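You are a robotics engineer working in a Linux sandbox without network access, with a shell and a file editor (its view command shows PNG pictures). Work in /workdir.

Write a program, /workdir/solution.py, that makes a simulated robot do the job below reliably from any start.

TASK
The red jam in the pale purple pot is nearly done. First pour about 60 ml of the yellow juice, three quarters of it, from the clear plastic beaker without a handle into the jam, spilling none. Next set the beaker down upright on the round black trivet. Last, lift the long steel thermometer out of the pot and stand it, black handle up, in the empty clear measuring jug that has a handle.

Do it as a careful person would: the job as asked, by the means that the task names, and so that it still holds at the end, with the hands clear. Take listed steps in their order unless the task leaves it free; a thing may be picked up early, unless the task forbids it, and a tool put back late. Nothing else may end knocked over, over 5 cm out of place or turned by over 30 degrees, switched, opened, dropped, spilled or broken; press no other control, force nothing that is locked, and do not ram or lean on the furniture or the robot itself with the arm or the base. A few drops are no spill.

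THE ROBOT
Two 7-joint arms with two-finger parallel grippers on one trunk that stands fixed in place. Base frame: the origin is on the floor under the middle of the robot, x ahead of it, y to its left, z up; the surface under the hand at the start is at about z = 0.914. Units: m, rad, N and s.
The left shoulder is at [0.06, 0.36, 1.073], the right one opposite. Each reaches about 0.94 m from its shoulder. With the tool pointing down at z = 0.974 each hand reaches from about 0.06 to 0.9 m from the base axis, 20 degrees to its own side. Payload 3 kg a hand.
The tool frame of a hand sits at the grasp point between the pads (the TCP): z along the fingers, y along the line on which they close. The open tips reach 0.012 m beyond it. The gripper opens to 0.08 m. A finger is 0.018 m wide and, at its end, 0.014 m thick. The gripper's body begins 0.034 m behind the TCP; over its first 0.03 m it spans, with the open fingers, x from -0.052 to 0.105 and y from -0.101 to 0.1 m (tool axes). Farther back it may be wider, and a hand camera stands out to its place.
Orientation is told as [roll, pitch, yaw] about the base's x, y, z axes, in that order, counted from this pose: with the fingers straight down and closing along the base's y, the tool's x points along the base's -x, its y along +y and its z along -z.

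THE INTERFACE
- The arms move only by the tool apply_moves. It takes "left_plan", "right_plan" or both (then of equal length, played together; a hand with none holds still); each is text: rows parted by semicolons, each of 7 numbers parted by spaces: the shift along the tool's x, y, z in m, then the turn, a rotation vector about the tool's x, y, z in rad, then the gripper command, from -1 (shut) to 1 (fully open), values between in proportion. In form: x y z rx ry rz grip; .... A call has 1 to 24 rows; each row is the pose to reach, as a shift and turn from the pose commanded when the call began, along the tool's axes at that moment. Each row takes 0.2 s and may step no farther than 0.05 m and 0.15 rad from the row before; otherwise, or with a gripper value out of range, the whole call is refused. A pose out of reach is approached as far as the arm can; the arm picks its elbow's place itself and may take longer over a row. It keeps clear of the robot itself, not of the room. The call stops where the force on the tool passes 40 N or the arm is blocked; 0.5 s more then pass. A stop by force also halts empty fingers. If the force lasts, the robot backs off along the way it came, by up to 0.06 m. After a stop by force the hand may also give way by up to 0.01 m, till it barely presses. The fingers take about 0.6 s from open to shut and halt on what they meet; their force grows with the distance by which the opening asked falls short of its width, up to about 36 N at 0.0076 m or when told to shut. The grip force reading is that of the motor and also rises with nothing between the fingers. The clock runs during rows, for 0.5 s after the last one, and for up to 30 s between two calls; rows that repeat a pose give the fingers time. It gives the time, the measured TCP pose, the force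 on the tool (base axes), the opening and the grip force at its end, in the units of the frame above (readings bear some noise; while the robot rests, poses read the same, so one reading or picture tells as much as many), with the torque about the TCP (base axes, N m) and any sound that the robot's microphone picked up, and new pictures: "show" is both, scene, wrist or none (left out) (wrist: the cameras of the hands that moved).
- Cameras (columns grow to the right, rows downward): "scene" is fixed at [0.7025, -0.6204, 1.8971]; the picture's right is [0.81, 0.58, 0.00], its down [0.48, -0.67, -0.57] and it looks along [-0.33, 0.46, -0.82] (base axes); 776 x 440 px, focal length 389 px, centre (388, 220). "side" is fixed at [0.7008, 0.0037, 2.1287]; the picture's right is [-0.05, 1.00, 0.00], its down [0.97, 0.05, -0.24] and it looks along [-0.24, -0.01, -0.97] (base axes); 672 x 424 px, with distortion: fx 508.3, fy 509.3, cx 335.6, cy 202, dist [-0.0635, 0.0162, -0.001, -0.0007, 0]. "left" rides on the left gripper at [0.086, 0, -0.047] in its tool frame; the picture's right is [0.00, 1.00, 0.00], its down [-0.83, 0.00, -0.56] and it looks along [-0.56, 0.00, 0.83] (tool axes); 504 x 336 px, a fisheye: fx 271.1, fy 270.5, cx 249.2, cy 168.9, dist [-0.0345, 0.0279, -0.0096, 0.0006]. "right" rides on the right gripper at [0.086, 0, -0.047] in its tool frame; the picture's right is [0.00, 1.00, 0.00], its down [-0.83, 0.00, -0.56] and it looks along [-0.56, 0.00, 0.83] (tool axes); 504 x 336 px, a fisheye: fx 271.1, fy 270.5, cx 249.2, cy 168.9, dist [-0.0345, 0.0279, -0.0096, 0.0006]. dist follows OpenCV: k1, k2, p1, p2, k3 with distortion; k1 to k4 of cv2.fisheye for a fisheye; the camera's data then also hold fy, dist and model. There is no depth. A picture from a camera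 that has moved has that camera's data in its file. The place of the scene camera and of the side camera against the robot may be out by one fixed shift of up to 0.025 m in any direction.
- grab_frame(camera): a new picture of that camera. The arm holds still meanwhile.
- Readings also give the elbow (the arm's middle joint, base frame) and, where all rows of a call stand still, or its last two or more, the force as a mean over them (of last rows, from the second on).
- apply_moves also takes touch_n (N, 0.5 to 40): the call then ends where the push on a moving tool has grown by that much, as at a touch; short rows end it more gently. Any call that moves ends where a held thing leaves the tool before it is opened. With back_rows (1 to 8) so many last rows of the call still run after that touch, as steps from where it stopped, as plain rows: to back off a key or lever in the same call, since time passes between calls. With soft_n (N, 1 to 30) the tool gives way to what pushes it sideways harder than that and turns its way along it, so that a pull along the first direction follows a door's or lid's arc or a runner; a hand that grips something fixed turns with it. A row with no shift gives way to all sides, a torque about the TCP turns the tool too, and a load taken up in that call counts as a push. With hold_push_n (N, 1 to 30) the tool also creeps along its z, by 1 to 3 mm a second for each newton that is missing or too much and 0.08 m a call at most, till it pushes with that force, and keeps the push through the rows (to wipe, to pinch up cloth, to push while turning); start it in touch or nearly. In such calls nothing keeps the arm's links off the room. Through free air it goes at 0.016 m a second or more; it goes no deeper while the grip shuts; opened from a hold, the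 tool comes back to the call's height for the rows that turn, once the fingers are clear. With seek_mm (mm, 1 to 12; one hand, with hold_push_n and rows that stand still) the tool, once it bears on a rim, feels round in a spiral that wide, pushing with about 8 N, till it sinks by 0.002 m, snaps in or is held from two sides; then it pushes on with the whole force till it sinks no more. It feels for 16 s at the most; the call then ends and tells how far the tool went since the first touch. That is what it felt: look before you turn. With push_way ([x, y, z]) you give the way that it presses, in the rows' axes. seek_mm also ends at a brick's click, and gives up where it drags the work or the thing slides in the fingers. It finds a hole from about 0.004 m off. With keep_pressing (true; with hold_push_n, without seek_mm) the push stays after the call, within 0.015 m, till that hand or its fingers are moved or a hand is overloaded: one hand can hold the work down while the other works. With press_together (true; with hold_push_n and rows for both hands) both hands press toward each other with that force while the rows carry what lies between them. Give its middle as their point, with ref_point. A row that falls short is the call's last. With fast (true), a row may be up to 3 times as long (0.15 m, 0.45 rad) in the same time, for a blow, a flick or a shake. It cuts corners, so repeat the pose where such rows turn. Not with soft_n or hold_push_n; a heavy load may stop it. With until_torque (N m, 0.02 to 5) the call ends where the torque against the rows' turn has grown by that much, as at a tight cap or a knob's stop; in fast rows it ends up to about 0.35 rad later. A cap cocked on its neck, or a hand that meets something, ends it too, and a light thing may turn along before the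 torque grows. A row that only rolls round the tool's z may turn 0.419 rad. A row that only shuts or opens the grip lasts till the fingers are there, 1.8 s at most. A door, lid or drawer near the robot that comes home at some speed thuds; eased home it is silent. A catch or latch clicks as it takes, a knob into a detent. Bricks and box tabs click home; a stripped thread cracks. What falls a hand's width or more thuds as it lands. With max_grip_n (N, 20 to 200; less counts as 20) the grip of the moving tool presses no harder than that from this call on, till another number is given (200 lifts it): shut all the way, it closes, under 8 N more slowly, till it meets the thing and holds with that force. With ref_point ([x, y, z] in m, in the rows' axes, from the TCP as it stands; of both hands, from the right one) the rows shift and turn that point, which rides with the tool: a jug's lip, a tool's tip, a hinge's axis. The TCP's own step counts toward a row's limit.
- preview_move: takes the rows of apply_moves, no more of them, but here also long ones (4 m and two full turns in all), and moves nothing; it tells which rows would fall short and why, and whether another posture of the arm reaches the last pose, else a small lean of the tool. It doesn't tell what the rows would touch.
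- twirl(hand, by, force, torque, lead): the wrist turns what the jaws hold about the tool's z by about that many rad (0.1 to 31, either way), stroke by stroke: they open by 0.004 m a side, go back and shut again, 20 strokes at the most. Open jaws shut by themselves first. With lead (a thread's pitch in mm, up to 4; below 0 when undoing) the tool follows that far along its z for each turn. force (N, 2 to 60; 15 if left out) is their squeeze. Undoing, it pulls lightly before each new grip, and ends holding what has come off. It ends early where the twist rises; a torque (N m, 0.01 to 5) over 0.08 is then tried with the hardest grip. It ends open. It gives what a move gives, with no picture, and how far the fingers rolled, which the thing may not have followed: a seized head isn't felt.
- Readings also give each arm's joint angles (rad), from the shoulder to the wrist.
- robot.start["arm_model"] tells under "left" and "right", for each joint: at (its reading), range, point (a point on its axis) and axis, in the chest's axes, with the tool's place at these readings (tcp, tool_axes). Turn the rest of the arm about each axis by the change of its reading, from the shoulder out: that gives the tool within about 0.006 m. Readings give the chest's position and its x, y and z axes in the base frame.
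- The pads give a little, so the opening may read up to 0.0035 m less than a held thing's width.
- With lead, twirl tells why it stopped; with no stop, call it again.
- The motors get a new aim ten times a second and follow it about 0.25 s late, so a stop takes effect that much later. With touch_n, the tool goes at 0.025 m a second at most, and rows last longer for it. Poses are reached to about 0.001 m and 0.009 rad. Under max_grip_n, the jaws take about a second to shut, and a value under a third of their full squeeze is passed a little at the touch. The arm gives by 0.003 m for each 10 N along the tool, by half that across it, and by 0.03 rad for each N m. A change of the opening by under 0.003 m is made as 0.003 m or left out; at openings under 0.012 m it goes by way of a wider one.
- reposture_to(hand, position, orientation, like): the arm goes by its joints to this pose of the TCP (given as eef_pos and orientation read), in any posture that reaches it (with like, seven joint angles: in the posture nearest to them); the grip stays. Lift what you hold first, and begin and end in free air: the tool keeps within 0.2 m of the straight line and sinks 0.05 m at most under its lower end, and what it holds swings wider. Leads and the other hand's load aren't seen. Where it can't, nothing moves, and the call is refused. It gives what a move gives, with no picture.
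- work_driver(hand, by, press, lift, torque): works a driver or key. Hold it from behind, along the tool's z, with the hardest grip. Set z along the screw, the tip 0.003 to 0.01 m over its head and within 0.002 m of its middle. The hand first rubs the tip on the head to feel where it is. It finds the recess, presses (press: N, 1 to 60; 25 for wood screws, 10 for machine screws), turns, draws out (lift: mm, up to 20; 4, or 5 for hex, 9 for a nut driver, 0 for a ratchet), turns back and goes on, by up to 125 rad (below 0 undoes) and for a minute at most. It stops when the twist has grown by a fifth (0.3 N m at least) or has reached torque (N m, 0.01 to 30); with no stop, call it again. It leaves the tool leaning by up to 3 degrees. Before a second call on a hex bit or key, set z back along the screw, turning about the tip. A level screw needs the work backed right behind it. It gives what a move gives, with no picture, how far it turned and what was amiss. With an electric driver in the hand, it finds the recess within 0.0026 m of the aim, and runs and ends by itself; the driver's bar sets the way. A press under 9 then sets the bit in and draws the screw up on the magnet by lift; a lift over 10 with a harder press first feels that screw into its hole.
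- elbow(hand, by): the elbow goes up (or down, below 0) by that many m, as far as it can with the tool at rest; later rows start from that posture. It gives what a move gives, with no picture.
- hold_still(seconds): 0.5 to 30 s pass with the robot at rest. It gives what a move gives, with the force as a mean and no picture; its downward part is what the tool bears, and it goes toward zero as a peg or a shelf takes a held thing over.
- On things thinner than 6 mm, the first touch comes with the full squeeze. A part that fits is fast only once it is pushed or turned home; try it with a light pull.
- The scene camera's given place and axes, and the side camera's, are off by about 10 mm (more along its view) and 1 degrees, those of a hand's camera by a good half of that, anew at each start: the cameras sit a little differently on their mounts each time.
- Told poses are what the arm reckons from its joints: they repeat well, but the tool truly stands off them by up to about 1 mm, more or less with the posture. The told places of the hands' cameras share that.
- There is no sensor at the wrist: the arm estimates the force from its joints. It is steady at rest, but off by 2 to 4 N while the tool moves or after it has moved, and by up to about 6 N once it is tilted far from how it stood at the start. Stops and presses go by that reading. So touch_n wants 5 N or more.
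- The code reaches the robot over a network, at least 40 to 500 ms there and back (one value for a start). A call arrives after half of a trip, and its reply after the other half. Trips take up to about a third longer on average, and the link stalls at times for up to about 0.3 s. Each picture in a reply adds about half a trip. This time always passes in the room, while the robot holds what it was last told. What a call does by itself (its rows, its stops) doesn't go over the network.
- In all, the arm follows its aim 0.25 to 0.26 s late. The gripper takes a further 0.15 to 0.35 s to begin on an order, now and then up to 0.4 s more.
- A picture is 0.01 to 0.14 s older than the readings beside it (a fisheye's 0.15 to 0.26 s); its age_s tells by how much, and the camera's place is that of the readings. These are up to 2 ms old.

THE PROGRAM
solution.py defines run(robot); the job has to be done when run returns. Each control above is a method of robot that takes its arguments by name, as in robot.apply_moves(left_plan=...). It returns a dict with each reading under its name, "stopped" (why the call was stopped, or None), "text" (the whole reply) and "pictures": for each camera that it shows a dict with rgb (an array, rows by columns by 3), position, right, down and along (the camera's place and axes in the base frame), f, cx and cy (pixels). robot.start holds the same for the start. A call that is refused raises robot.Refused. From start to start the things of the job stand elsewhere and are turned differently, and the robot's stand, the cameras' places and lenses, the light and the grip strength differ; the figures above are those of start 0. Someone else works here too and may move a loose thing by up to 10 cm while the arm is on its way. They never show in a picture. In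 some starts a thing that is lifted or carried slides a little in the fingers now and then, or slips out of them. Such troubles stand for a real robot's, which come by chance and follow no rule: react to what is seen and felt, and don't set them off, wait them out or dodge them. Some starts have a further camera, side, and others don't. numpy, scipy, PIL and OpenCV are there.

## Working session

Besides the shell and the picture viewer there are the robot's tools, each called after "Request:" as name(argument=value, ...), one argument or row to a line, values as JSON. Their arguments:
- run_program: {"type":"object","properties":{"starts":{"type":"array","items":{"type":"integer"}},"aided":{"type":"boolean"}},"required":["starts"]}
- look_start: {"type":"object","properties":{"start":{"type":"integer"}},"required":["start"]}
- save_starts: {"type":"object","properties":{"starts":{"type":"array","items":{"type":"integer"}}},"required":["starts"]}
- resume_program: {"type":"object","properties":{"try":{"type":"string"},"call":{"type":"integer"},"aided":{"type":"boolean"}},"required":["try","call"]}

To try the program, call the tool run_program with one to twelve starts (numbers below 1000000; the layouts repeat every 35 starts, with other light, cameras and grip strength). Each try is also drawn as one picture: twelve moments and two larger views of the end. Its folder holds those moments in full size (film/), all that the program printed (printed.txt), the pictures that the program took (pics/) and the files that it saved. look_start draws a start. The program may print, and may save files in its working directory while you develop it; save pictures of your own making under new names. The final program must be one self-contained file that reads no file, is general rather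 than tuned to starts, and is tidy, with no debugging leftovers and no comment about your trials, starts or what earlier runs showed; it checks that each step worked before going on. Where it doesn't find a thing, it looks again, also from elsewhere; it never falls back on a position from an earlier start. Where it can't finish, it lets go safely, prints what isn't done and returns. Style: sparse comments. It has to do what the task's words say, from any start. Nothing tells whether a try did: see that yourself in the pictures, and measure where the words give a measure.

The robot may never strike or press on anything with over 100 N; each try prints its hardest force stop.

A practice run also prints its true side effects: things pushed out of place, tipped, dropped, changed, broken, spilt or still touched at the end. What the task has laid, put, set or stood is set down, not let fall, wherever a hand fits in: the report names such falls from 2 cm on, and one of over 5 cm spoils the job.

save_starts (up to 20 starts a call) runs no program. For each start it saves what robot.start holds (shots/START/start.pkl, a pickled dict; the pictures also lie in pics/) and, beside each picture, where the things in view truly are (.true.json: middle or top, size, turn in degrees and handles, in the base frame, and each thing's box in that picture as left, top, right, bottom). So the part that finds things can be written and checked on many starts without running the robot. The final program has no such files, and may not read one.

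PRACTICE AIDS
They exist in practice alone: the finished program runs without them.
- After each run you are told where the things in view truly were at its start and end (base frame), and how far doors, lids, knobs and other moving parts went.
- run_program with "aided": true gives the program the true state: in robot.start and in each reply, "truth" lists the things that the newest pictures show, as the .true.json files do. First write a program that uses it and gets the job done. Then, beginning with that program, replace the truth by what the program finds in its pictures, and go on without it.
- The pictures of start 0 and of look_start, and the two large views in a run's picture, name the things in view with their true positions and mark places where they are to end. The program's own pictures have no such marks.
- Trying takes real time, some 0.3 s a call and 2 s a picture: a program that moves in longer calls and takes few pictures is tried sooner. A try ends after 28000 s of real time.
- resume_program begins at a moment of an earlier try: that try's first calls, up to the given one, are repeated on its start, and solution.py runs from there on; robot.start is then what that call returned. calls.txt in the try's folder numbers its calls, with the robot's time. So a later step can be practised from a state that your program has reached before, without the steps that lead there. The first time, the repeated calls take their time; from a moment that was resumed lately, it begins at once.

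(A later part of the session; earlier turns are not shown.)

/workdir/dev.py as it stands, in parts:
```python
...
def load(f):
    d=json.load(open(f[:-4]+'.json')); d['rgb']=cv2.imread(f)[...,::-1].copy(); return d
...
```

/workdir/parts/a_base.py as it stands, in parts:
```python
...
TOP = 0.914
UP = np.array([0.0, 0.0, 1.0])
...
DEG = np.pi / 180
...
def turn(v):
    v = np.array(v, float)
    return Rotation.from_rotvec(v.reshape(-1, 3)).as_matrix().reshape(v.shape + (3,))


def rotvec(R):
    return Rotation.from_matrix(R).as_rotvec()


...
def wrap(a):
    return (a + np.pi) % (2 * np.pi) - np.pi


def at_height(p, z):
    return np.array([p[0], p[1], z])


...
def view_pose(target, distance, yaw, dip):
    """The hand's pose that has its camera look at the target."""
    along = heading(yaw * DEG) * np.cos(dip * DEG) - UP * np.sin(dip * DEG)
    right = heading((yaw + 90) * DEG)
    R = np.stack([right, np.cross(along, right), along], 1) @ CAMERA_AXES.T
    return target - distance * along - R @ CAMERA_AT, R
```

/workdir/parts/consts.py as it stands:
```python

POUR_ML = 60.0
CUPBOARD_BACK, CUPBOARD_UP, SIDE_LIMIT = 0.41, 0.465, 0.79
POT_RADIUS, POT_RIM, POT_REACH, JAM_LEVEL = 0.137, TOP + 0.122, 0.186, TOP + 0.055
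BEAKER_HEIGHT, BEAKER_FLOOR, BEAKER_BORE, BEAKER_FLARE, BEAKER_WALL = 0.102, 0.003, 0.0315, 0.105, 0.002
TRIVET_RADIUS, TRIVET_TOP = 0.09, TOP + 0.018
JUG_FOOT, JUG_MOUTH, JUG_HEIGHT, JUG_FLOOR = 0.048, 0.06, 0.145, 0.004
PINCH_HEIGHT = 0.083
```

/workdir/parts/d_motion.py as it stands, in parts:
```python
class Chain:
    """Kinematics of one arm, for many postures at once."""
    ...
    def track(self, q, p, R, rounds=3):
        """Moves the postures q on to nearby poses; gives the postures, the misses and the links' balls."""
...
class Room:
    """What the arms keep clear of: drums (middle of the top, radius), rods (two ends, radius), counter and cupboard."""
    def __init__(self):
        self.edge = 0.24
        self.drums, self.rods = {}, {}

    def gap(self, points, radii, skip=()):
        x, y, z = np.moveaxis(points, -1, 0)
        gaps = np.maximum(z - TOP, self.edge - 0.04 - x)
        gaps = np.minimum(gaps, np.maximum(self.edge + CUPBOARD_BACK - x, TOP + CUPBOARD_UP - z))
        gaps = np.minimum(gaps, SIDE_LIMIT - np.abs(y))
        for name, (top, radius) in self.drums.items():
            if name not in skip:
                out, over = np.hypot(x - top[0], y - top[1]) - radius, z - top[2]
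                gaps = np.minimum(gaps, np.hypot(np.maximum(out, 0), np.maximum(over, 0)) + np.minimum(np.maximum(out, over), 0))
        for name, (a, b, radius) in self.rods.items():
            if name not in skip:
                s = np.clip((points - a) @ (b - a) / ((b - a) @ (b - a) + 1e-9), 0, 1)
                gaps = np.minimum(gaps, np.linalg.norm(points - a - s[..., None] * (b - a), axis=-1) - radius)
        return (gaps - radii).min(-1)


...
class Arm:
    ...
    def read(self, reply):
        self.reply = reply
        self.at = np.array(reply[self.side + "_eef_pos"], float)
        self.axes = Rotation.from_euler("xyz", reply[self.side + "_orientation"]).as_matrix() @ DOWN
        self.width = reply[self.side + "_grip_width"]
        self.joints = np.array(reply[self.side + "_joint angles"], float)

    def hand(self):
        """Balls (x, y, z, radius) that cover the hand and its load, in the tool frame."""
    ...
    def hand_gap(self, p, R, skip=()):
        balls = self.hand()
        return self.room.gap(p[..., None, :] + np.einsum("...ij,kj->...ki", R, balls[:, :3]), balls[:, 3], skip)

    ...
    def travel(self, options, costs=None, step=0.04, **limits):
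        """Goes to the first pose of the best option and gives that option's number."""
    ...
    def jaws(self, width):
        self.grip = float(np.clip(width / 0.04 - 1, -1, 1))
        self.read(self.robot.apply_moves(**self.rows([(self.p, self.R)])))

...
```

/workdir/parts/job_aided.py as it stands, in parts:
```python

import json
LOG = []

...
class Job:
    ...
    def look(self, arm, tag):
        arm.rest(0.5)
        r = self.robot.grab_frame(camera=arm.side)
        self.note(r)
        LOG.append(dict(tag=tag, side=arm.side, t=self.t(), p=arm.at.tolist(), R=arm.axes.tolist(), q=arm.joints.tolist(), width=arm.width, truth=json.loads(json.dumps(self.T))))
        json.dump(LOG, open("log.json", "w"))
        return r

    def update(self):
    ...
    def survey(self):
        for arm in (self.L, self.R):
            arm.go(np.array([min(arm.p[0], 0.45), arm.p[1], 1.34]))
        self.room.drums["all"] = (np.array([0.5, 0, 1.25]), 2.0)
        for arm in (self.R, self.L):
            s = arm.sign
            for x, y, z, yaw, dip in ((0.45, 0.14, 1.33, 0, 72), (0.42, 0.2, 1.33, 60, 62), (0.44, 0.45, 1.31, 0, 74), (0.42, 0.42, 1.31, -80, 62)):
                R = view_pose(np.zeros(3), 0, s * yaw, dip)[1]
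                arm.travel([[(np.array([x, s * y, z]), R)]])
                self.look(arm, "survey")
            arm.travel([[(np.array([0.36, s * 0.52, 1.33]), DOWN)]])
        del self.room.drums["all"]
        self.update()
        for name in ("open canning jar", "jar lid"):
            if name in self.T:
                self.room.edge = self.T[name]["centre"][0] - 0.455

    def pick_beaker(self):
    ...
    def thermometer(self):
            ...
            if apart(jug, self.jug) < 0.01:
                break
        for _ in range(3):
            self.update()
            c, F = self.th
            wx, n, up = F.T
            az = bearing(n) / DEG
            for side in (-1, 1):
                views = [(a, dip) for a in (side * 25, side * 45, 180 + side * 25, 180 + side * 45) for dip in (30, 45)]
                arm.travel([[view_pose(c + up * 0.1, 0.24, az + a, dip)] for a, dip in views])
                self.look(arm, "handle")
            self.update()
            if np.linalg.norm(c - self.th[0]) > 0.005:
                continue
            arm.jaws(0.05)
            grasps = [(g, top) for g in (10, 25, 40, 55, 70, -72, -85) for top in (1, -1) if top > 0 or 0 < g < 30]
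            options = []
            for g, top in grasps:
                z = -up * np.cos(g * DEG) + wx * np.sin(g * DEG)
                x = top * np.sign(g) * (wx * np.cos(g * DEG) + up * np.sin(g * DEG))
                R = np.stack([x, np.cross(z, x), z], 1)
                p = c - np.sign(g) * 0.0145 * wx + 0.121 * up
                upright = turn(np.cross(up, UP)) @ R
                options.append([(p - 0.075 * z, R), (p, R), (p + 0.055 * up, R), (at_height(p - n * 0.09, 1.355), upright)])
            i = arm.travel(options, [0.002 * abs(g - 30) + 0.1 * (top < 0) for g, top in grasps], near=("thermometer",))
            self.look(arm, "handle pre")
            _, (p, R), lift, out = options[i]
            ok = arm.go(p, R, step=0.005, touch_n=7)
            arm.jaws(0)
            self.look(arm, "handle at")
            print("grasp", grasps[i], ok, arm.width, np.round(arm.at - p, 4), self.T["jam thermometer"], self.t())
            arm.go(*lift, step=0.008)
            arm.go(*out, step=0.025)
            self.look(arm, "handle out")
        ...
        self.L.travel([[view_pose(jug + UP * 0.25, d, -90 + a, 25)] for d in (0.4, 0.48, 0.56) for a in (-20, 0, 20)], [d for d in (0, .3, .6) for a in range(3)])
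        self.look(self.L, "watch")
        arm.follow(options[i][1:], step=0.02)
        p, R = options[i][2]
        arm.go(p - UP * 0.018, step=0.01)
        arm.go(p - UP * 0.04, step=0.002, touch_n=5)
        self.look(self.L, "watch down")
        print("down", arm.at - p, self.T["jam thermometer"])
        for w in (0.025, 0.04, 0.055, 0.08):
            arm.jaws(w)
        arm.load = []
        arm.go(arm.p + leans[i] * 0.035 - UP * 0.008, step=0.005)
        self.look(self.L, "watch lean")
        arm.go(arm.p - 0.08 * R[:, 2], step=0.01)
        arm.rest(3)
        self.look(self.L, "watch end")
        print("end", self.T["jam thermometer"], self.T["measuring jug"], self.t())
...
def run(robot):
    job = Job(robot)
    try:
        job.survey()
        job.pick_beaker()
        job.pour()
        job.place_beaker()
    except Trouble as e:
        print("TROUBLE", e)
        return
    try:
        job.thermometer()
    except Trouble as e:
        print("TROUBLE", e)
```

```bash
cd /workdir && cat runs/008_start0/printed.txt | head -20; cat runs/008_start0/calls.txt; cat > fake.py <<'EOF'
import pickle,json,numpy as np,glob,sys
from scipy.spatial.transform import Rotation
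class Refused(Exception): pass
class Fake:
    Refused=Refused
    def __init__(s,n,S):
        s.S=S
        s.start=pickle.load(open(f'shots/{n}/start.pkl','rb'))
        T={}
        for f in glob.glob(f'shots/{n}/pics/*.true.json'):
            d=json.load(open(f))
            for t in (d if isinstance(d,list) else d['things']): T.setdefault(t['name'],{}).update(t)
        s.truth=list(T.values())
        s.start['truth']=s.truth
        s.state=dict(s.start); s.t=0
        s.ch={k:S.Chain(s.start['arm_model'][k],np.array(s.start['chest position'])) for k in('left','right')}
        s.q={k:np.array(s.start[k+'_joint angles']) for k in s.ch}
        s.cmd={k:(np.array(s.start[k+'_eef_pos']),Rotation.from_euler('xyz',s.start[k+'_orientation']).as_matrix()@S.DOWN) for k in s.ch}
        s.w={k:.08 for k in s.ch}
    def rep(s,text=''):
        r=dict(t=s.t,stopped=None,text=text,truth=s.truth,pictures={})
        for k in s.ch:
            r[k+'_eef_pos']=s.cmd[k][0]; r[k+'_orientation']=Rotation.from_matrix(s.cmd[k][1]@s.S.DOWN).as_euler('xyz')
            r[k+'_grip_width']=s.w[k]; r[k+'_joint angles']=s.q[k]; r[k+'_wrist_force']=[0,0,0]
        return r
    def apply_moves(s,left_plan=None,right_plan=None,**o):
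        text=''
        for k,pl in(('left',left_plan),('right',right_plan)):
            if not pl: continue
            rows=np.array([[float(v) for v in r.split()] for r in pl.split(';')])
            assert len(rows)<=24
            p0,R0=s.cmd[k]; last=(p0,R0)
            for r in rows:
                p,R=p0+R0@r[:3],R0@s.S.turn(r[3:6])
                assert np.linalg.norm(p-last[0])<=.05 and np.linalg.norm(s.S.rotvec(R@last[1].T))<=.15
                q,miss,_=s.ch[k].track(s.q[k][None],p[None],R[None],5); s.q[k]=q[0]; last=(p,R); s.t+=.2
                if miss[0]>.01: text='out of reach'
            s.cmd[k]=last; s.w[k]=max((rows[-1,6]+1)*.04,.003 if k=='left' else .006)
        s.t+=.7
        return s.rep(text)
    def preview_move(s,**k): return dict(text='fine')
    def hold_still(s,seconds): s.t+=seconds; return s.rep()
    def grab_frame(s,camera): return dict(truth=s.truth,pictures={})
EOF
ls shots/0 shots/0/pics; head -c 600 shots/0/pics/*scene.true.json
```

```text
TROUBLE the right arm has no free way
1 1.0 s apply_moves
2 2.1 s apply_moves
shots/0:
pics
start.pkl

shots/0/pics:
000_left.json
000_left.png
000_left.true.json
000_right.json
000_right.png
000_right.true.json
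000_scene.json
000_scene.png
000_scene.true.json
000_side.json
000_side.png
000_side.true.json
{"time_s": 0.0, "things": [{"name": "measuring beaker", "centre": [0.409, 0.172, 0.965], "size": [0.088, 0.086, 0.102], "yaw": -84.0, "tilt": 0, "foot_top_z": [0.914, 1.016], "box": [444, 156, 475, 196]}, {"name": "jam pot", "centre": [0.549, -0.129, 0.975], "size": [0.368, 0.274, 0.122], "yaw": 3.0, "tilt": 0, "foot_top_z": [0.914, 1.036], "handles": [[0.725, -0.107, 1.027], [0.373, -0.151, 1.027]], "box": [382, 213, 524, 322]}, {"name": "trivet", "top": [0.448, 0.469, 0.932], "size": [0.122, 0.122], "yaw": -57.0}, {"name": "jam thermometer", "centre": [0.586, 0.004, 1.08], "size": [0.07, 0.0
```

```bash
cd /workdir && python - <<'EOF'
import re
s=open('parts/d_motion.py').read()
s=s.replace("        self.edge = 0.24\n","        self.edge, self.level = 0.24, TOP\n").replace("np.maximum(z - TOP, self.edge - 0.04 - x)","np.maximum(z - self.level, self.edge - 0.04 - x)")
open('parts/d_motion.py','w').write(s)
s=open('parts/job_aided.py').read()
s=s.replace('self.room.drums["all"] = (np.array([0.5, 0, 1.25]), 2.0)','self.room.level = 1.25').replace('del self.room.drums["all"]','self.room.level = TOP')
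open('parts/job_aided.py','w').write(s)
EOF
cat > build_aided.sh <<'EOF'
cat parts/a_base.py parts/consts.py parts/b_view.py parts/d_motion.py parts/job_aided.py > solution.py
EOF
sh build_aided.sh
cat > tf.py <<'EOF'
import sys,time,solution as S,traceback,os
from fake import Fake
for n in map(int,sys.argv[1:]):
    t=time.time(); r=Fake(n,S); print('== start',n)
    try: S.run(r)
    except Exception: traceback.print_exc()
    print('time',round(time.time()-t,1),round(r.t))
EOF
python tf.py 0 4 2>&1 | cut -c1-250
```

```text
== start 0
pinch 90 0.003 {'name': 'measuring beaker', 'centre': [0.409, 0.172, 0.965], 'size': [0.088, 0.086, 0.102], 'yaw': -84.0, 'tilt': 0, 'foot_top_z': [0.914, 1.016], 'box': [180, 18, 243, 79]} 46.60000000000007
pour [-0.017 -0.03   0.085] 195 [ 0.41648374  0.47285426  0.63844931  1.31708027 -0.95832163  1.29856177
 -0.12966127] 51.70000000000014
54 0; 60 0; 64 0; 70 0; 74 0; 77 0; 79 0; 68 0; 60 0; [ 0.47752929  0.3970373   0.57903652  1.49041288 -1.2048721   1.23729118
  0.07351675] 0.003
down [-1.12148501e-05  8.65439340e-06 -1.99887854e-02] 95.40000000000046
TROUBLE the right arm has no free way
time 7.7 114
== start 4
pinch 285 0.003 {'name': 'measuring beaker', 'centre': [0.642, 0.231, 0.965], 'size': [0.088, 0.086, 0.102], 'yaw': -118.0, 'tilt': 0, 'foot_top_z': [0.914, 1.016], 'box': [219, 143, 268, 203]} 48.4000000000001
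pour [0.018 0.03  0.06 ] 210 [ 0.48369198  0.01404804  0.27623777  1.90390681 -0.73713313  1.12543989
  0.00857527] 55.00000000000018
54 0; 60 0; 64 0; 70 0; 74 0; 77 0; 79 0; 68 0; 60 0; [ 0.52576282  0.00686739  0.31544864  1.98523833 -1.03841127  1.16977985
  0.24289318] 0.003
down [-1.82309325e-05 -4.55863024e-06 -1.99870714e-02] 95.80000000000047
TROUBLE the right arm has no free way
time 8.0 115
```

```bash
cd /workdir && python - <<'EOF'
s=open('parts/job_aided.py').read()
s=s.replace('''        print("TROUBLE", e)
        return''','''        print("TROUBLE", e, traceback.format_exc().splitlines()[-12:-5])
        return''').replace('''        print("TROUBLE", e)
''','''        print("TROUBLE", e, traceback.format_exc().splitlines()[-12:-5])
''').replace("import json\n","import json, traceback\n")
open('parts/job_aided.py','w').write(s)
EOF
sh build_aided.sh; python tf.py 0 2>&1 | tail -3| cut -c1-950
```

```text
down [-1.12148501e-05  8.65439340e-06 -1.99887854e-02] 95.40000000000046
TROUBLE the right arm has no free way ['  File "/workdir/solution.py", line 718, in run', '    job.thermometer()', '    ~~~~~~~~~~~~~~~^^', '  File "/workdir/solution.py", line 635, in thermometer', '    arm.travel([[view_pose(c + up * 0.1, 0.24, az + a, dip)] for a, dip in views])', '    ~~~~~~~~~~^^^^^^^^^^^^^^^^^^^^^^^^^^^^^^^^^^^^^^^^^^^^^^^^^^^^^^^^^^^^^^^^^^^^', '  File "/workdir/solution.py", line 422, in travel']
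time 8.4 114
```

```bash
cd /workdir && cat > why.py <<'EOF'
import numpy as np, solution as S
def why(arm,options,near=()):
    room=arm.room
    for i,o in enumerate(options):
        out=[]
        for (p,R) in o:
            balls=arm.hand(); P=p+balls[:,:3]@R.T
            g={}
            r=S.Room(); r.edge=room.edge; r.level=room.level; g['room']=r.gap(P,balls[:,3])
            for k in list(room.drums)+list(room.rods):
                r=S.Room(); r.edge=9; r.level=-9
                r.drums={k:room.drums[k]} if k in room.drums else {}; r.rods={k:room.rods[k]} if k in room.rods else {}
                g[k]=r.gap(P,balls[:,3])
            k=min(g,key=g.get); out.append('%s %.3f'%(k,g[k]))
        ways=list(arm.ways(o[0],24)); p=np.array([w[0] for w in ways]);R=np.array([w[1] for w in ways])
        q=np.tile(arm.joints,(len(p),1)); miss=0;gap=9
        for k in range(24):
            q,off,body=arm.chain.track(q,p[:,k],R[:,k]); miss=np.maximum(miss,off); gap=np.minimum(gap,room.gap(body,arm.chain.radii))
        hg=arm.hand_gap(p,R).min(1)
        print(i,np.round(o[0][0],2),out,'ways',len(p),'reach',(miss<.008).sum(),'body',(gap>.013).sum(),'hand',(hg>.008).sum(),'all',((miss<.008)&(gap>.013)&(hg>.008)).sum())
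def hook():
    ch=S.Arm.choose
    def choose(self,options,*a,**k):
        try: return ch(self,options,*a,**k)
        except S.Trouble:
            print('at',self.p,self.joints); why(self,options[:40]); raise
    S.Arm.choose=choose
EOF
sed -i 's/^from fake import Fake/from fake import Fake\nimport why\nif os.environ.get("WHY"): why.hook()/' tf.py; WHY=1 python tf.py 0 2>&1 | tail -12| cut -c1-250
```

```text
at [ 0.52153886 -0.06671461  1.29413271] [ 0.48984145 -0.28341577  0.03083519  1.94873648  0.17469013  1.05407488
 -0.38780291]
0 [ 0.61 -0.09  1.29] ['room -0.034'] ways 68 reach 68 body 0 hand 0 all 0
1 [ 0.61 -0.06  1.32] ['room -0.036'] ways 52 reach 39 body 0 hand 0 all 0
2 [ 0.65 -0.08  1.29] ['room -0.102'] ways 68 reach 47 body 0 hand 0 all 0
3 [ 0.63 -0.05  1.32] ['room -0.059'] ways 52 reach 28 body 0 hand 0 all 0
4 [0.58 0.12 1.29] ['room -0.006'] ways 68 reach 0 body 58 hand 0 all 0
5 [0.58 0.09 1.32] ['room -0.036'] ways 52 reach 0 body 44 hand 0 all 0
6 [0.54 0.11 1.29] ['room 0.025'] ways 68 reach 0 body 62 hand 56 all 0
7 [0.56 0.08 1.32] ['room 0.001'] ways 52 reach 0 body 50 hand 0 all 0
TROUBLE the right arm has no free way ['  File "/workdir/solution.py", line 635, in thermometer', '    arm.travel([[view_pose(c + up * 0.1, 0.24, az + a, dip)] for a, dip in views])', '    ~~~~~~~~~~^^^^^^^^^^^^^^^^^^^^^^^^^^^^^^^^^^^^^^^^^^^^^^^^^^^
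time 8.5 114
```

```bash
cd /workdir && python - <<'EOF'
s=open('parts/job_aided.py').read()
s=s.replace('''                views = [(a, dip) for a in (side * 25, side * 45, 180 + side * 25, 180 + side * 45) for dip in (30, 45)]
                arm.travel([[view_pose(c + up * 0.1, 0.24, az + a, dip)] for a, dip in views])
''','''                views = [(a, dip) for a in range(-120, 121, 15) for dip in (30, 45, 60)]
                off = lambda a: abs(wrap(2 * (a - az - side * 30) * DEG)) / 2
                arm.travel([[view_pose(c + up * 0.1, 0.24, a, dip)] for a, dip in views], [2 * off(a) + 0.01 * abs(dip - 40) for a, dip in views], keep=30)
''')
open('parts/job_aided.py','w').write(s)
EOF
sh build_aided.sh; python - <<'EOF'
import json,glob
for n in range(35):
    T={}
    for f in glob.glob(f'/workdir/shots/{n}/pics/*.true.json'):
        for t in json.load(open(f))['things']: T.setdefault(t['name'],{}).update(t)
    print(n,[ (k,T[k].get('centre',T[k].get('top'))) for k in ('jar lid',) if k in T], [k for k in ("measuring beaker","jam pot","trivet","jam thermometer","measuring jug") if k not in T],end=' | ')
EOF
python tf.py 0 1 2 3 4 5 6 7 2>&1 | grep -E "==|TROUB|grasp|time|rror|pour" | cut -c1-130
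```

```text
0 [] [] | 1 [('jar lid', [0.745, 0.13, 0.994])] [] | 2 [('jar lid', [0.695, 0.13, 0.994])] [] | 3 [] [] | 4 [] [] | 5 [('jar lid', [0.745, 0.18, 0.994])] [] | 6 [('jar lid', [0.745, 0.23, 0.994])] [] | 7 [('jar lid', [0.745, 0.18, 0.994])] [] | 8 [('jar lid', [0.745, 0.18, 0.994])] [] | 9 [('jar lid', [0.745, 0.23, 0.994])] [] | 10 [('jar lid', [0.745, 0.23, 0.994])] [] | 11 [('jar lid', [0.695, 0.13, 0.994])] [] | 12 [] [] | 13 [] [] | 14 [('jar lid', [0.745, 0.18, 0.994])] [] | 15 [] [] | 16 [] [] | 17 [] [] | 18 [('jar lid', [0.745, 0.23, 0.994])] [] | 19 [('jar lid', [0.695, 0.23, 0.994])] [] | 20 [('jar lid', [0.745, 0.18, 0.994])] [] | 21 [('jar lid', [0.745, 0.18, 0.994])] [] | 22 [('jar lid', [0.745, 0.18, 0.994])] [] | 23 [('jar lid', [0.695, 0.23, 0.994])] [] | 24 [('jar lid', [0.795, 0.18, 0.994])] [] | 25 [('jar lid', [0.695, 0.23, 0.994])] [] | 26 [] [] | 27 [('jar lid', [0.695, 0.23, 0.994])] [] | 28 [('jar lid', [0.695, 0.18, 0.994])] [] | 29 [('jar lid', [0.795, 0.23, 0.994])] [] | 30 [('jar lid', [0.795, 0.18, 0.994])] [] | 31 [] [] | 32 [('jar lid', [0.795, 0.18, 0.994])] [] | 33 [] [] | 34 [('jar lid', [0.745, 0.18, 0.994])] [] | == start 0
pour [-0.017 -0.03   0.085] 195 [ 0.41648374  0.47285426  0.63844931  1.31708027 -0.95832163  1.29856177
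grasp (25, -1) True 0.006 [-0.  0. -0.] {'name': 'jam thermometer', 'centre': [0.586, 0.004, 1.08], 'size': [0.07, 0.024, 0.327], 
time 9.1 163
== start 1
pour [-0.035  0.     0.06 ] 270 [ 0.16544747  0.25815077  0.95323655  1.58538413 -0.51094764  2.02410151
grasp (40, 1) True 0.006 [ 0. -0. -0.] {'name': 'jam thermometer', 'centre': [0.491, 0.046, 1.08], 'size': [0.07, 0.024, 0.327], '
time 9.4 156
== start 2
TROUBLE the right arm has no free way ['  File "/workdir/solution.py", line 711, in run', '    job.survey()', '    ~~~~~~~~~~^^', 
time 0.1 2
== start 3
pour [0.   0.   0.06] 210 [ 0.19884365 -0.28114496  0.66033632  2.1584387  -0.55386393  1.12585995
grasp (-72, 1) True 0.006 [-0. -0. -0.] {'name': 'jam thermometer', 'centre': [0.519, -0.051, 1.08], 'size': [0.07, 0.024, 0.327],
time 9.3 162
== start 4
pour [0.018 0.03  0.06 ] 210 [ 0.48369198  0.01404804  0.27623777  1.90390681 -0.73713313  1.12543989
TROUBLE the right arm has no free way ['Traceback (most recent call last):', '  File "/workdir/solution.py", line 719, in run', ' 
time 8.6 116
== start 5
pour [-0.018 -0.03   0.085] 195 [ 0.16432127  0.09353425  0.6727624   1.78906163 -0.76520082  1.06000198
grasp (40, 1) True 0.006 [-0.  0. -0.] {'name': 'jam thermometer', 'centre': [0.563, 0.096, 1.08], 'size': [0.07, 0.024, 0.327], '
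time 8.9 161
== start 6
pour [0.    0.    0.085] 270 [ 0.01124245  0.1728377   0.92405167  1.60866393 -0.55069479  1.97850434
TROUBLE the right arm has no free way ['Traceback (most recent call last):', '  File "/workdir/solution.py", line 719, in run', ' 
time 8.1 110
== start 7
pour [0.    0.    0.085] 255 [ 0.47366729  0.149928    0.58268964  1.59941499 -0.56480977  1.90544573
grasp (-72, 1) True 0.006 [-0. -0. -0.] {'name': 'jam thermometer', 'centre': [0.536, -0.116, 1.08], 'size': [0.07, 0.024, 0.327],
time 9.3 158
```

```bash
cd /workdir && python - <<'EOF'
import json,glob,collections
C=collections.Counter()
for n in range(35):
    T={}
    for f in glob.glob(f'/workdir/shots/{n}/pics/*.true.json'):
        for t in json.load(open(f))['things']: T.setdefault(t['name'],{}).update(t)
    C.update(T.keys())
    if n in(0,3,4,12,13,15,16,17,26,31,33,1,2,24): print(n,[(k[:10],T[k].get('centre',T[k].get('top'))[:2]) for k in sorted(T) if k not in ("measuring beaker","trivet","jam thermometer","measuring jug",'dotted spatula','thermometer clip')])
print(C)
EOF
WHY=1 python tf.py 2 6 2>&1 | cut -c1-200
```

```text
0 [('jam pot', [0.549, -0.129])]
1 [('capped can', [0.745, 0.13]), ('jam pot', [0.43, -0.078]), ('jar lid', [0.745, 0.13]), ('open canni', [0.745, 0.23])]
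2 [('dial', [0.705, 0.015]), ('jam pot', [0.395, -0.162]), ('jar lid', [0.695, 0.13]), ('skimmer', [0.942, -0.28]), ('strawberry', [0.64, -0.386])]
3 [('jam pot', [0.385, -0.015]), ('strawberry', [0.55, -0.365])]
4 [('jam pot', [0.482, -0.045])]
12 [('jam pot', [0.477, -0.028]), ('strawberry', [0.66, -0.27])]
13 [('jam pot', [0.442, -0.058])]
15 [('jam pot', [0.488, -0.066]), ('strawberry', [0.65, -0.37])]
16 [('jam pot', [0.533, -0.194])]
17 [('jam pot', [0.407, -0.071]), ('strawberry', [0.69, -0.286])]
24 [('bruised st', [0.709, -0.457]), ('jam pot', [0.558, -0.111]), ('jar lid', [0.795, 0.18]), ('strawberry', [0.75, -0.405])]
26 [('bruised st', [0.659, -0.457]), ('jam pot', [0.502, -0.121]), ('strawberry', [0.7, -0.405])]
31 [('jam pot', [0.39, -0.064]), ('strawberry', [0.61, -0.32])]
33 [('jam pot', [0.605, -0.028])]
Counter({'measuring beaker': 35, 'jam pot': 35, 'trivet': 35, 'jam thermometer': 35, 'measuring jug': 35, 'dotted spatula': 35, 'thermometer clip': 26, 'jar lid': 24, 'strawberry': 21, 'open canning jar': 12, 'capped canning jar': 12, 'dial': 9, 'spoon rest': 6, 'bruised strawberry': 4, 'skimmer': 3, 'ladle': 3, 'kitchen timer': 3, 'slotted spoon': 2, 'turner': 1, 'sugar bowl': 1})
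== start 2
at [ 0.45   -0.2756  1.34  ] [ 0.09240371 -0.41475255  0.08661866  1.79878332  0.03336475  1.75644012
  0.17580274]
0 [ 0.45 -0.14  1.33] ['wrist -0.021'] ways 52 reach 52 body 46 hand 0 all 0
TROUBLE the right arm has no free way ['  File "/workdir/solution.py", line 508, in survey', '    arm.travel([[(np.array([x, s * y, z]), R)]])', '    ~~~~~~~~~~^^^^^^^^^^^^^^^^^^^^^^^^^^^^^^^^^^', '  
time 0.1 2
== start 6
pinch 90 0.003 {'name': 'measuring beaker', 'centre': [0.408, 0.283, 0.965], 'size': [0.088, 0.086, 0.102], 'yaw': 21.0, 'tilt': 0, 'foot_top_z': [0.914, 1.016], 'box': [98, -39, 196, 49]} 47.00000000
pour [0.    0.    0.085] 270 [ 0.01124245  0.1728377   0.92405167  1.60866393 -0.55069479  1.97850434
  0.89000272] 50.30000000000012
54 0; 60 0; 64 0; 70 0; 74 0; 77 0; 79 0; 68 0; 60 0; [ 0.22189726  0.39711088  0.89369602  1.44862971 -0.79244789  2.27268548
  0.96422807] 0.003
down [ 4.14153743e-07 -2.09512543e-05 -1.99879765e-02] 91.30000000000042
at [0.55023895 0.01451938 1.31867113] [ 0.50325741  0.15996792  0.12547436  1.26692178  0.09851307  1.56929992
 -0.67617391]
0 [0.56 0.12 1.27] ['thermometer 0.016', 'thermometer -0.020', 'thermometer -0.003', 'thermometer 0.096'] ways 52 reach 0 body 50 hand 48 all 0
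1 [0.56 0.12 1.27] ['thermometer 0.016', 'thermometer -0.024', 'thermometer -0.003', 'thermometer 0.096'] ways 52 reach 0 body 49 hand 48 all 0
2 [0.55 0.13 1.27] ['thermometer 0.022', 'thermometer -0.013', 'thermometer -0.003', 'thermometer 0.096'] ways 52 reach 0 body 50 hand 47 all 0
3 [0.55 0.13 1.27] ['thermometer 0.022', 'thermometer -0.019', 'thermometer -0.003', 'thermometer 0.096'] ways 52 reach 0 body 50 hand 48 all 0
4 [0.54 0.14 1.26] ['thermometer 0.028', 'thermometer -0.013', 'thermometer -0.003', 'thermometer 0.096'] ways 52 reach 0 body 52 hand 44 all 0
5 [0.53 0.15 1.24] ['thermometer 0.035', 'thermometer -0.014', 'thermometer -0.002', 'thermometer 0.096'] ways 52 reach 1 body 50 hand 36 all 1
6 [0.52 0.16 1.23] ['wrist 0.034', 'thermometer -0.014', 'thermometer -0.002', 'thermometer 0.097'] ways 52 reach 2 body 36 hand 30 all 0
7 [0.63 0.03 1.22] ['room 0.029', 'thermometer -0.014', 'room -0.002', 'room -0.017'] ways 52 reach 0 body 0 hand 0 all 0
8 [0.63 0.02 1.21] ['thermometer 0.045', 'thermometer -0.014', 'thermometer -0.002', 'room -0.024'] ways 52 reach 0 body 0 hand 0 all 0
TROUBLE the right arm has no free way ['    ~~~~~~~~~~~~~~~^^', '  File "/workdir/solution.py", line 651, in thermometer', '    i = arm.travel(options, [0.002 * abs(g - 30) + 0.1 * (top < 0) for g, to
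time 8.2 110
```

```bash
cd /workdir && python - <<'EOF'
s=open('parts/job_aided.py').read()
a=s.index('        for arm in (self.R, self.L):\n            s = arm.sign'); b=s.index('        self.room.level = TOP')
s=s[:a]+'''        outer = ((0.42, 0.44, 1.31, -70, 62), (0.42, 0.48, 1.31, 0, 74))
        inner = ((0.45, 0.14, 1.33, 0, 72), (0.42, 0.2, 1.33, 60, 62))
        for arm, stops in ((self.L, outer), (self.R, inner + outer), (self.L, inner)):
            s = arm.sign
            for x, y, z, yaw, dip in stops:
                R = view_pose(np.zeros(3), 0, s * yaw, dip)[1]
                arm.travel([[(np.array([x, s * y, z]), R)]])
                self.look(arm, "survey")
'''+s[b:]
a=s.index('            arm.jaws(0.05)\n'); b=s.index('            self.look(arm, "handle pre")')
s=s[:a]+'''            arm.jaws(0.08)
            grasps = [(g, way) for g in (52, 60, 70, 80) for way in (1, -1)]
            options = []
            for g, way in grasps:
                z = -up * np.cos(g * DEG) + way * n * np.sin(g * DEG)
                x = up * np.sin(g * DEG) + way * n * np.cos(g * DEG)
                R = np.stack([x, np.cross(z, x), z], 1)
                p = c + 0.111 * up
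                upright = turn(np.cross(up, UP)) @ R
                options.append([(p - 0.06 * z, R), (p, R), (p + 0.055 * up, R), (at_height(p - n * 0.09, 1.345), upright)])
            i = arm.travel(options, [0.004 * abs(g - 60) + 0.1 * (way < 0) for g, way in grasps], near=("thermometer",))
'''+s[b:]
s=s.replace("for w in (0.025, 0.04, 0.055, 0.08):","for w in (0.05, 0.08):")
s=s.replace('''        for name in ("open canning jar", "jar lid"):''','''        self.room.edge = getattr(self.robot, "edge", 0.29)
        for name in ("open canning jar", "jar lid"):''')
s=s.replace('''            if name in self.T:
                self.room.edge = self.T[name]["centre"][0] - 0.455''','''            if name in self.T:
                self.room.edge = self.T[name]["centre"][0] - 0.455
                print("edge", self.room.edge)''')
open('parts/job_aided.py','w').write(s)
EOF
sh build_aided.sh
(python tf.py $(seq 0 17) > o1.txt 2>&1 &  python tf.py $(seq 18 34) > o2.txt 2>&1; wait); cat o1.txt o2.txt | grep -E "==|TROUB|grasp|rror|^pour" | sed -E 's/(grasp \(.{6}).*/\1/; s/(pour[^]]*\] [0-9]+).*/\1/; s/TROUBLE.*(arm.travel.{30}).*/TROUBLE \1/' | cut -c1-100 | tr '\n' ' ' | sed 's/== start/\n/g'
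```

```text
 0 pour [-0.017 -0.03   0.085] 195 grasp (80, 1) 
 1 pour [-0.035  0.     0.06 ] 270 grasp (70, 1) 
 2 pour [-0.018 -0.03   0.085] 180 grasp (70, 1) 
 3 pour [0.   0.   0.06] 210 grasp (60, 1) 
 4 pour [0.    0.    0.085] 225 grasp (70, 1) 
 5 pour [-0.018 -0.03   0.085] 195 grasp (80, 1) 
 6 pour [0.    0.    0.085] 270 grasp (60, 1) 
 7 pour [0.    0.    0.085] 255 grasp (60, 1) 
 8 pour [0.    0.    0.085] 255 grasp (70, 1) 
 9 pour [-0.018 -0.03   0.085] 210 grasp (70, 1) 
 10 pour [0.    0.    0.085] 240 grasp (60, 1) 
 11 pour [0.018 0.03  0.085] 90 grasp (60, 1) 
 12 pour [-0.035  0.     0.06 ] 195 grasp (80, 1) 
 13 pour [0.    0.    0.085] 210 grasp (60, 1) 
 14 pour [0.    0.    0.085] 180 grasp (52, 1) 
 15 pour [-0.018 -0.03   0.085] 210 grasp (70, 1) 
 16 pour [-0.017 -0.03   0.085] 180 grasp (70, 1) 
 17 pour [0.    0.    0.085] 255 grasp (60, 1) 
 18 pour [0.    0.    0.085] 180 grasp (70, -1 
 19 pour [-0.035  0.     0.085] 270 grasp (70, 1) 
 20 pour [0.    0.    0.085] 225 grasp (60, 1) 
 21 pour [0.    0.    0.085] 255 grasp (60, 1) 
 22 pour [0.    0.    0.085] 195 grasp (60, 1) 
 23 pour [0.    0.    0.085] 165 grasp (52, 1) 
 24 pour [0.   0.   0.12] 210 grasp (70, 1) 
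 25 pour [0.    0.    0.085] 75 grasp (52, 1) 
 26 pour [-0.018 -0.03   0.085] 165 grasp (60, 1) 
 27 pour [-0.035  0.     0.085] 165 grasp (60, 1) 
 28 pour [-0.018 -0.03   0.085] 210 grasp (70, 1) 
 29 pour [-0.035  0.     0.06 ] 255 grasp (70, 1) 
 30 pour [0.    0.    0.085] 60 grasp (60, 1) 
 31 pour [0.    0.    0.085] 75 grasp (60, 1) 
 32 pour [-0.018 -0.03   0.085] 195 grasp (80, 1) 
 33 pour [0.   0.   0.12] 240 grasp (52, -1 
 34 pour [ 0.018 -0.03   0.085] 225 grasp (60, 1) 
```

Request:
run_program(
  starts=[0,6,18],
  aided=true,
)

```text
start 0: the program crashed; ended at 34 s after 34 calls; force stops 0; side effects: none; picture: runs/009_start0/film.png
truly, at the start (base frame, m): measuring beaker middle [0.409, 0.172, 0.965], turned -84.0 degrees; jam pot middle [0.549, -0.129, 0.975], turned 3.0 degrees; trivet top [0.448, 0.469, 0.932], turned -57.0 degrees; jam thermometer middle [0.586, 0.004, 1.08], turned -16.0 degrees; measuring jug top [0.501, -0.487, 0.918], turned -166.0 degrees; dotted spatula middle [0.448, -0.166, 1.015], turned 111.0 degrees; thermometer clip middle [0.59, 0.004, 1.024], turned to -7.7 degrees (shut -19.0, open 25.0)
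truly, at the end (base frame, m): measuring beaker middle [0.409, 0.172, 0.965], turned -84.0 degrees; jam pot middle [0.549, -0.129, 0.975], turned 3.0 degrees; trivet top [0.448, 0.469, 0.932], turned -57.0 degrees; jam thermometer middle [0.586, 0.004, 1.08], turned -16.0 degrees; measuring jug top [0.501, -0.487, 0.918], turned -166.0 degrees; measuring jug middle [0.487, -0.491, 0.986], turned -166.0 degrees; thermometer clip middle [0.59, 0.004, 1.024], turned to -7.7 degrees (shut -19.0, open 25.0); dotted spatula middle [0.448, -0.166, 1.015], turned 111.0 degrees
truly, parts that move: thermometer clip turns from -19 (shut) to 25 (open) degrees: -7.7 at the start, -7.7 to -7.7 on the way, -7.7 at the end
Traceback (most recent call last):
  File "solution.py", line 715, in run
    job.pick_beaker()
    ~~~~~~~~~~~~~~~^^
  File "solution.py", line 526, in pick_beaker
    arm.travel([[view_pose(b + UP * 0.03, d, yaw, 86)] for yaw in range(-150, 91, 30) for d in (0.25,)])
    ~~~~~~~~~~^^^^^^^^^^^^^^^^^^^^^^^^^^^^^^^^^^^^^^^^^^^^^^^^^^^^^^^^^^^^^^^^^^^^^^^^^^^^^^^^^^^^^^^^^^
  File "solution.py", line 422, in travel
    i, way = self.choose(options, costs, **limits)
             ~~~~~~~~~~~^^^^^^^^^^^^^^^^^^^^^^^^^^
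  File "solution.py", line 364, in choose
    costs = costs + crowding(self.hand_gap(tail_p, tail_R, near).min(1))
                             ~~~~~~~~~~~~~^^^^^^^^^^^^^^^^^^^^^^
  File "solution.py", line 320, in hand_gap
    return self.room.gap(p[..., None, :] + np.einsum("...ij,kj->...ki", R, balls[:, :3]), balls[:, 3], skip)
           ~~~~~~~~~~~~~^^^^^^^^^^^^^^^^^^^^^^^^^^^^^^^^^^^^^^^^^^^^^^^^^^^^^^^^^^^^^^^^^^^^^^^^^^^^^^^^^^^^
  File "solution.py", line 260, in gap
    gaps = np.maximum(z - self.level, self.edge - 0.04 - x)
                                      ~~~~~~~~~~^~~~~~
TypeError: unsupported operand type(s) for -: 'function' and 'float'

start 6: the program ran to its end; ended at 227 s after 148 calls; force stops 0; side effects: none; picture: runs/009_start6/film.png
truly, at the start (base frame, m): measuring beaker middle [0.408, 0.283, 0.965], turned 21.0 degrees; jam pot middle [0.456, -0.013, 0.975], turned -28.0 degrees; trivet top [0.397, 0.519, 0.932], turned 93.0 degrees; jam thermometer middle [0.557, 0.082, 1.08], turned -48.0 degrees; measuring jug top [0.448, -0.472, 0.918], turned 102.0 degrees; trivet middle [0.397, 0.519, 0.923], turned 93.0 degrees; thermometer clip middle [0.561, 0.08, 1.024], turned to -7.7 degrees (shut -19.0, open 25.0); dotted spatula middle [0.351, 0.008, 1.015], turned 79.0 degrees; jar lid middle [0.745, 0.23, 0.994], turned -80.0 degrees; spoon rest middle [0.675, 0.45, 0.928], turned -6.0 degrees; open canning jar middle [0.745, 0.33, 0.956], turned -60.0 degrees; capped canning jar middle [0.745, 0.23, 0.956], turned -80.0 degrees
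truly, at the end (base frame, m): measuring beaker middle [0.394, 0.518, 0.983], turned 13.0 degrees; jam pot middle [0.456, -0.013, 0.975], turned -28.0 degrees; trivet top [0.397, 0.519, 0.932], turned 93.0 degrees; jam thermometer middle [0.449, -0.43, 1.081], turned -179.0 degrees; measuring jug top [0.448, -0.472, 0.918], turned 102.0 degrees; thermometer clip middle [0.446, -0.446, 1.028], turned to -19.0 degrees (shut -19.0, open 25.0); measuring jug middle [0.445, -0.458, 0.986], turned 102.0 degrees; strawberry middle [0.6, -0.365, 0.929], turned 111.0 degrees; strawberry middle [0.61, -0.27, 0.929], turned -90.0 degrees; strawberry middle [0.65, -0.32, 0.93], turned -23.0 degrees; bruised strawberry middle [0.659, -0.407, 0.927], turned -113.0 degrees; strawberry middle [0.69, -0.286, 0.927], turned 46.0 degrees; strawberry middle [0.7, -0.355, 0.93], turned 178.0 degrees; dotted spatula middle [0.351, 0.008, 1.015], turned 80.0 degrees; dish cloth middle [0.645, -0.52, 0.917], its own corners [[0.566, -0.446, 0.915], [0.566, -0.453, 0.917], [0.57, -0.452, 0.918], [0.574, -0.449, 0.92]], 26% lying open
truly, parts that move: thermometer clip turns from -19 (shut) to 25 (open) degrees: -7.7 at the start, -19 to -7.7 on the way, -19 at the end; drawer cabinet top drawer slides from 0 (shut) to 400 (open) mm: 0 at the start, 0 to 0 on the way, 0 at the end; dial turns from 0 (shut) to 355 (open) degrees: 0 at the start, 0 to 0 on the way, 0 at the end; front right burner knob turns from 0 (shut) to 165 (open) degrees: 0 at the start, 0 to 0 on the way, 0 at the end; back right burner knob turns from 0 (shut) to 165 (open) degrees: 0 at the start, 0 to 0 on the way, 0 at the end; kitchen scale tare button slides from 0 (shut) to 2 (open) mm: -0 at the start, -0 to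 -0 on the way, -0 at the end
edge 0.29
edge 0.29
MOVED measuring beaker [0.408, 0.283, 0.965] [0.407, 0.284, 1.026] t 66.6 [0.4071 0.3241 1.0571] [ 0.4199 -0.4802  1.31  ]
pinch 90 0.004 {'name': 'measuring beaker', 'centre': [0.407, 0.284, 1.026], 'size': [0.088, 0.086, 0.102], 'yaw': 21.0, 'tilt': 1, 'foot_top_z': [0.974, 1.078]} 66.6
pour [0.    0.    0.085] 270 [ 0.138  0.147  0.773  1.613 -0.525  1.963  0.866] 74.5
54 53; 60 59; 64 63; 70 68; 74 73; 77 75; 79 77; 68 67; 60 59; [ 0.298  0.367  0.782  1.449 -0.761  2.251  0.935] 0.0034
down [-0.00040221  0.00082136 -0.0091    ] 136.0
grasp (60, 1) True 0.0378 [-0.0003  0.0003  0.002 ] {'name': 'jam thermometer', 'centre': [0.557, 0.082, 1.08], 'size': [0.07, 0.024, 0.327], 'yaw': -48.0, 'tilt': 8, 'foot_top_z': [0.917, 1.244]} 180.6
out 0.0376 {'name': 'jam thermometer', 'centre': [0.502, 0.032, 1.234], 'size': [0.07, 0.024, 0.327], 'yaw': -48.0, 'tilt': 1, 'foot_top_z': [1.07, 1.398]}
over [ 1.8369702e-16  1.0000000e+00 -0.0000000e+00] 0.0376 {'name': 'jam thermometer', 'centre': [0.451, -0.473, 1.251], 'size': [0.07, 0.024, 0.327], 'yaw': -180.0, 'tilt': 1, 'foot_top_z': [1.088, 1.415]} 195.0
down [ 1.00000000e-04  8.58739346e-04 -2.27204495e-02] {'name': 'jam thermometer', 'centre': [0.451, -0.438, 1.082], 'size': [0.07, 0.024, 0.327], 'yaw': -180.0, 'tilt': 8, 'foot_top_z': [0.918, 1.245]}
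end {'name': 'jam thermometer', 'centre': [0.449, -0.43, 1.081], 'size': [0.07, 0.024, 0.327], 'yaw': -179.0, 'tilt': 11, 'foot_top_z': [0.918, 1.244]} {'name': 'measuring jug', 'top': [0.448, -0.472, 0.918], 'size': [0.173, 0.12, 0.145], 'yaw': 102.0, 'centre': [0.445, -0.458, 0.986], 'tilt': 0, 'foot_top_z': [0.914, 1.059], 'handles': [[0.428, -0.379, 0.994]]} 226.6

start 18: the program ran to its end; ended at 235 s after 149 calls; force stops 0; side effects: none; picture: runs/009_start18/film.png
truly, at the start (base frame, m): measuring beaker middle [0.374, 0.398, 0.965], turned 76.0 degrees; jam pot middle [0.506, -0.008, 0.975], turned 178.0 degrees; trivet top [0.398, 0.604, 0.932], turned -173.0 degrees; jam thermometer middle [0.456, -0.137, 1.08], turned 158.0 degrees; measuring jug top [0.427, -0.551, 0.918], turned -66.0 degrees; dotted spatula middle [0.61, 0.019, 1.015], turned -75.0 degrees; jar lid middle [0.745, 0.23, 0.994], turned -80.0 degrees; open canning jar middle [0.745, 0.33, 0.956], turned -60.0 degrees; strawberry middle [0.61, -0.27, 0.929], turned -90.0 degrees; capped canning jar middle [0.745, 0.23, 0.956], turned -80.0 degrees; spoon rest middle [0.675, 0.45, 0.928], turned -6.0 degrees; strawberry middle [0.65, -0.32, 0.93], turned -23.0 degrees; strawberry middle [0.69, -0.286, 0.927], turned 46.0 degrees; strawberry middle [0.6, -0.365, 0.929], turned 111.0 degrees; dial middle [0.755, 0.115, 0.962], turned to 0.0 degrees (shut 0.0, open 355.0)
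truly, at the end (base frame, m): measuring beaker middle [0.396, 0.605, 0.983], turned -14.0 degrees; jam pot middle [0.506, -0.008, 0.975], turned 178.0 degrees; trivet top [0.398, 0.604, 0.932], turned -173.0 degrees; jam thermometer middle [0.456, -0.522, 1.065], turned 141.0 degrees; measuring jug top [0.427, -0.551, 0.918], turned -66.0 degrees; thermometer clip middle [0.432, -0.545, 1.02], turned to -19.0 degrees (shut -19.0, open 25.0); measuring jug middle [0.433, -0.565, 0.986], turned -66.0 degrees; dish cloth middle [0.645, -0.52, 0.917], its own corners [[0.566, -0.446, 0.915], [0.566, -0.453, 0.917], [0.57, -0.452, 0.918], [0.574, -0.449, 0.92]], 26% lying open; strawberry middle [0.6, -0.365, 0.929], turned 111.0 degrees; bruised strawberry middle [0.659, -0.407, 0.927], turned -113.0 degrees; kitchen scale middle [0.665, -0.695, 0.923], turned -90.0 degrees; strawberry middle [0.65, -0.32, 0.93], turned -23.0 degrees; strawberry middle [0.7, -0.355, 0.93], turned 178.0 degrees; strawberry middle [0.61, -0.27, 0.929], turned -90.0 degrees
truly, parts that move: dial turns from 0 (shut) to 355 (open) degrees: 0 at the start, 0 to 0 on the way, 0 at the end; thermometer clip turns from -19 (shut) to 25 (open) degrees: -7.7 at the start, -19 to -7.7 on the way, -19 at the end; drawer cabinet top drawer slides from 0 (shut) to 400 (open) mm: 0 at the start, 0 to 0 on the way, 0 at the end; front right burner knob turns from 0 (shut) to 165 (open) degrees: 0 at the start, 0 to 0 on the way, 0 at the end; back right burner knob turns from 0 (shut) to 165 (open) degrees: 0 at the start, 0 to 0 on the way, 0 at the end; kitchen scale tare button slides from 0 (shut) to 2 (open) mm: -0 at the start, -0 to -0 on the way, -0 at the end
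edge 0.29
edge 0.29
MOVED measuring beaker [0.374, 0.398, 0.965] [0.374, 0.399, 1.026] t 66.6 [0.3735 0.4395 1.0572] [ 0.4201 -0.4803  1.3101]
pinch 90 0.0033 {'name': 'measuring beaker', 'centre': [0.374, 0.399, 1.026], 'size': [0.088, 0.086, 0.102], 'yaw': 76.0, 'tilt': 1, 'foot_top_z': [0.974, 1.078]} 66.6
pour [0.    0.    0.085] 180 [ 0.482 -0.04   0.204  1.977 -0.618  0.745 -0.52 ] 75.8
54 53; 60 58; 64 62; 70 68; 74 73; 77 75; 79 77; 68 66; 60 59; [ 0.45  -0.101  0.243  2.112 -1.07   0.613 -0.115] 0.0027
down [ 0.0007  0.0009 -0.0097] 139.1
grasp (70, -1) True 0.0381 [-0.001  -0.0001  0.0006] {'name': 'jam thermometer', 'centre': [0.456, -0.137, 1.08], 'size': [0.07, 0.024, 0.327], 'yaw': 158.0, 'tilt': 8, 'foot_top_z': [0.917, 1.244]} 185.7
out 0.0372 {'name': 'jam thermometer', 'centre': [0.482, -0.068, 1.239], 'size': [0.07, 0.024, 0.327], 'yaw': 159.0, 'tilt': 1, 'foot_top_z': [1.075, 1.403]}
over [ 0.70710678  0.70710678 -0.        ] 0.0372 {'name': 'jam thermometer', 'centre': [0.43, -0.552, 1.257], 'size': [0.07, 0.024, 0.327], 'yaw': 136.0, 'tilt': 1, 'foot_top_z': [1.093, 1.421]} 200.5
down [ 0.00017909  0.00017909 -0.02812045] {'name': 'jam thermometer', 'centre': [0.454, -0.529, 1.082], 'size': [0.07, 0.024, 0.327], 'yaw': 136.0, 'tilt': 9, 'foot_top_z': [0.918, 1.246]}
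end {'name': 'jam thermometer', 'centre': [0.456, -0.522, 1.065], 'size': [0.07, 0.024, 0.327], 'yaw': 141.0, 'tilt': 31, 'foot_top_z': [0.918, 1.212]} {'name': 'measuring jug', 'top': [0.427, -0.551, 0.918], 'size': [0.173, 0.12, 0.145], 'yaw': -66.0, 'centre': [0.433, -0.565, 0.986], 'tilt': 0, 'foot_top_z': [0.914, 1.059], 'handles': [[0.465, -0.638, 0.994]]} 233.9
```

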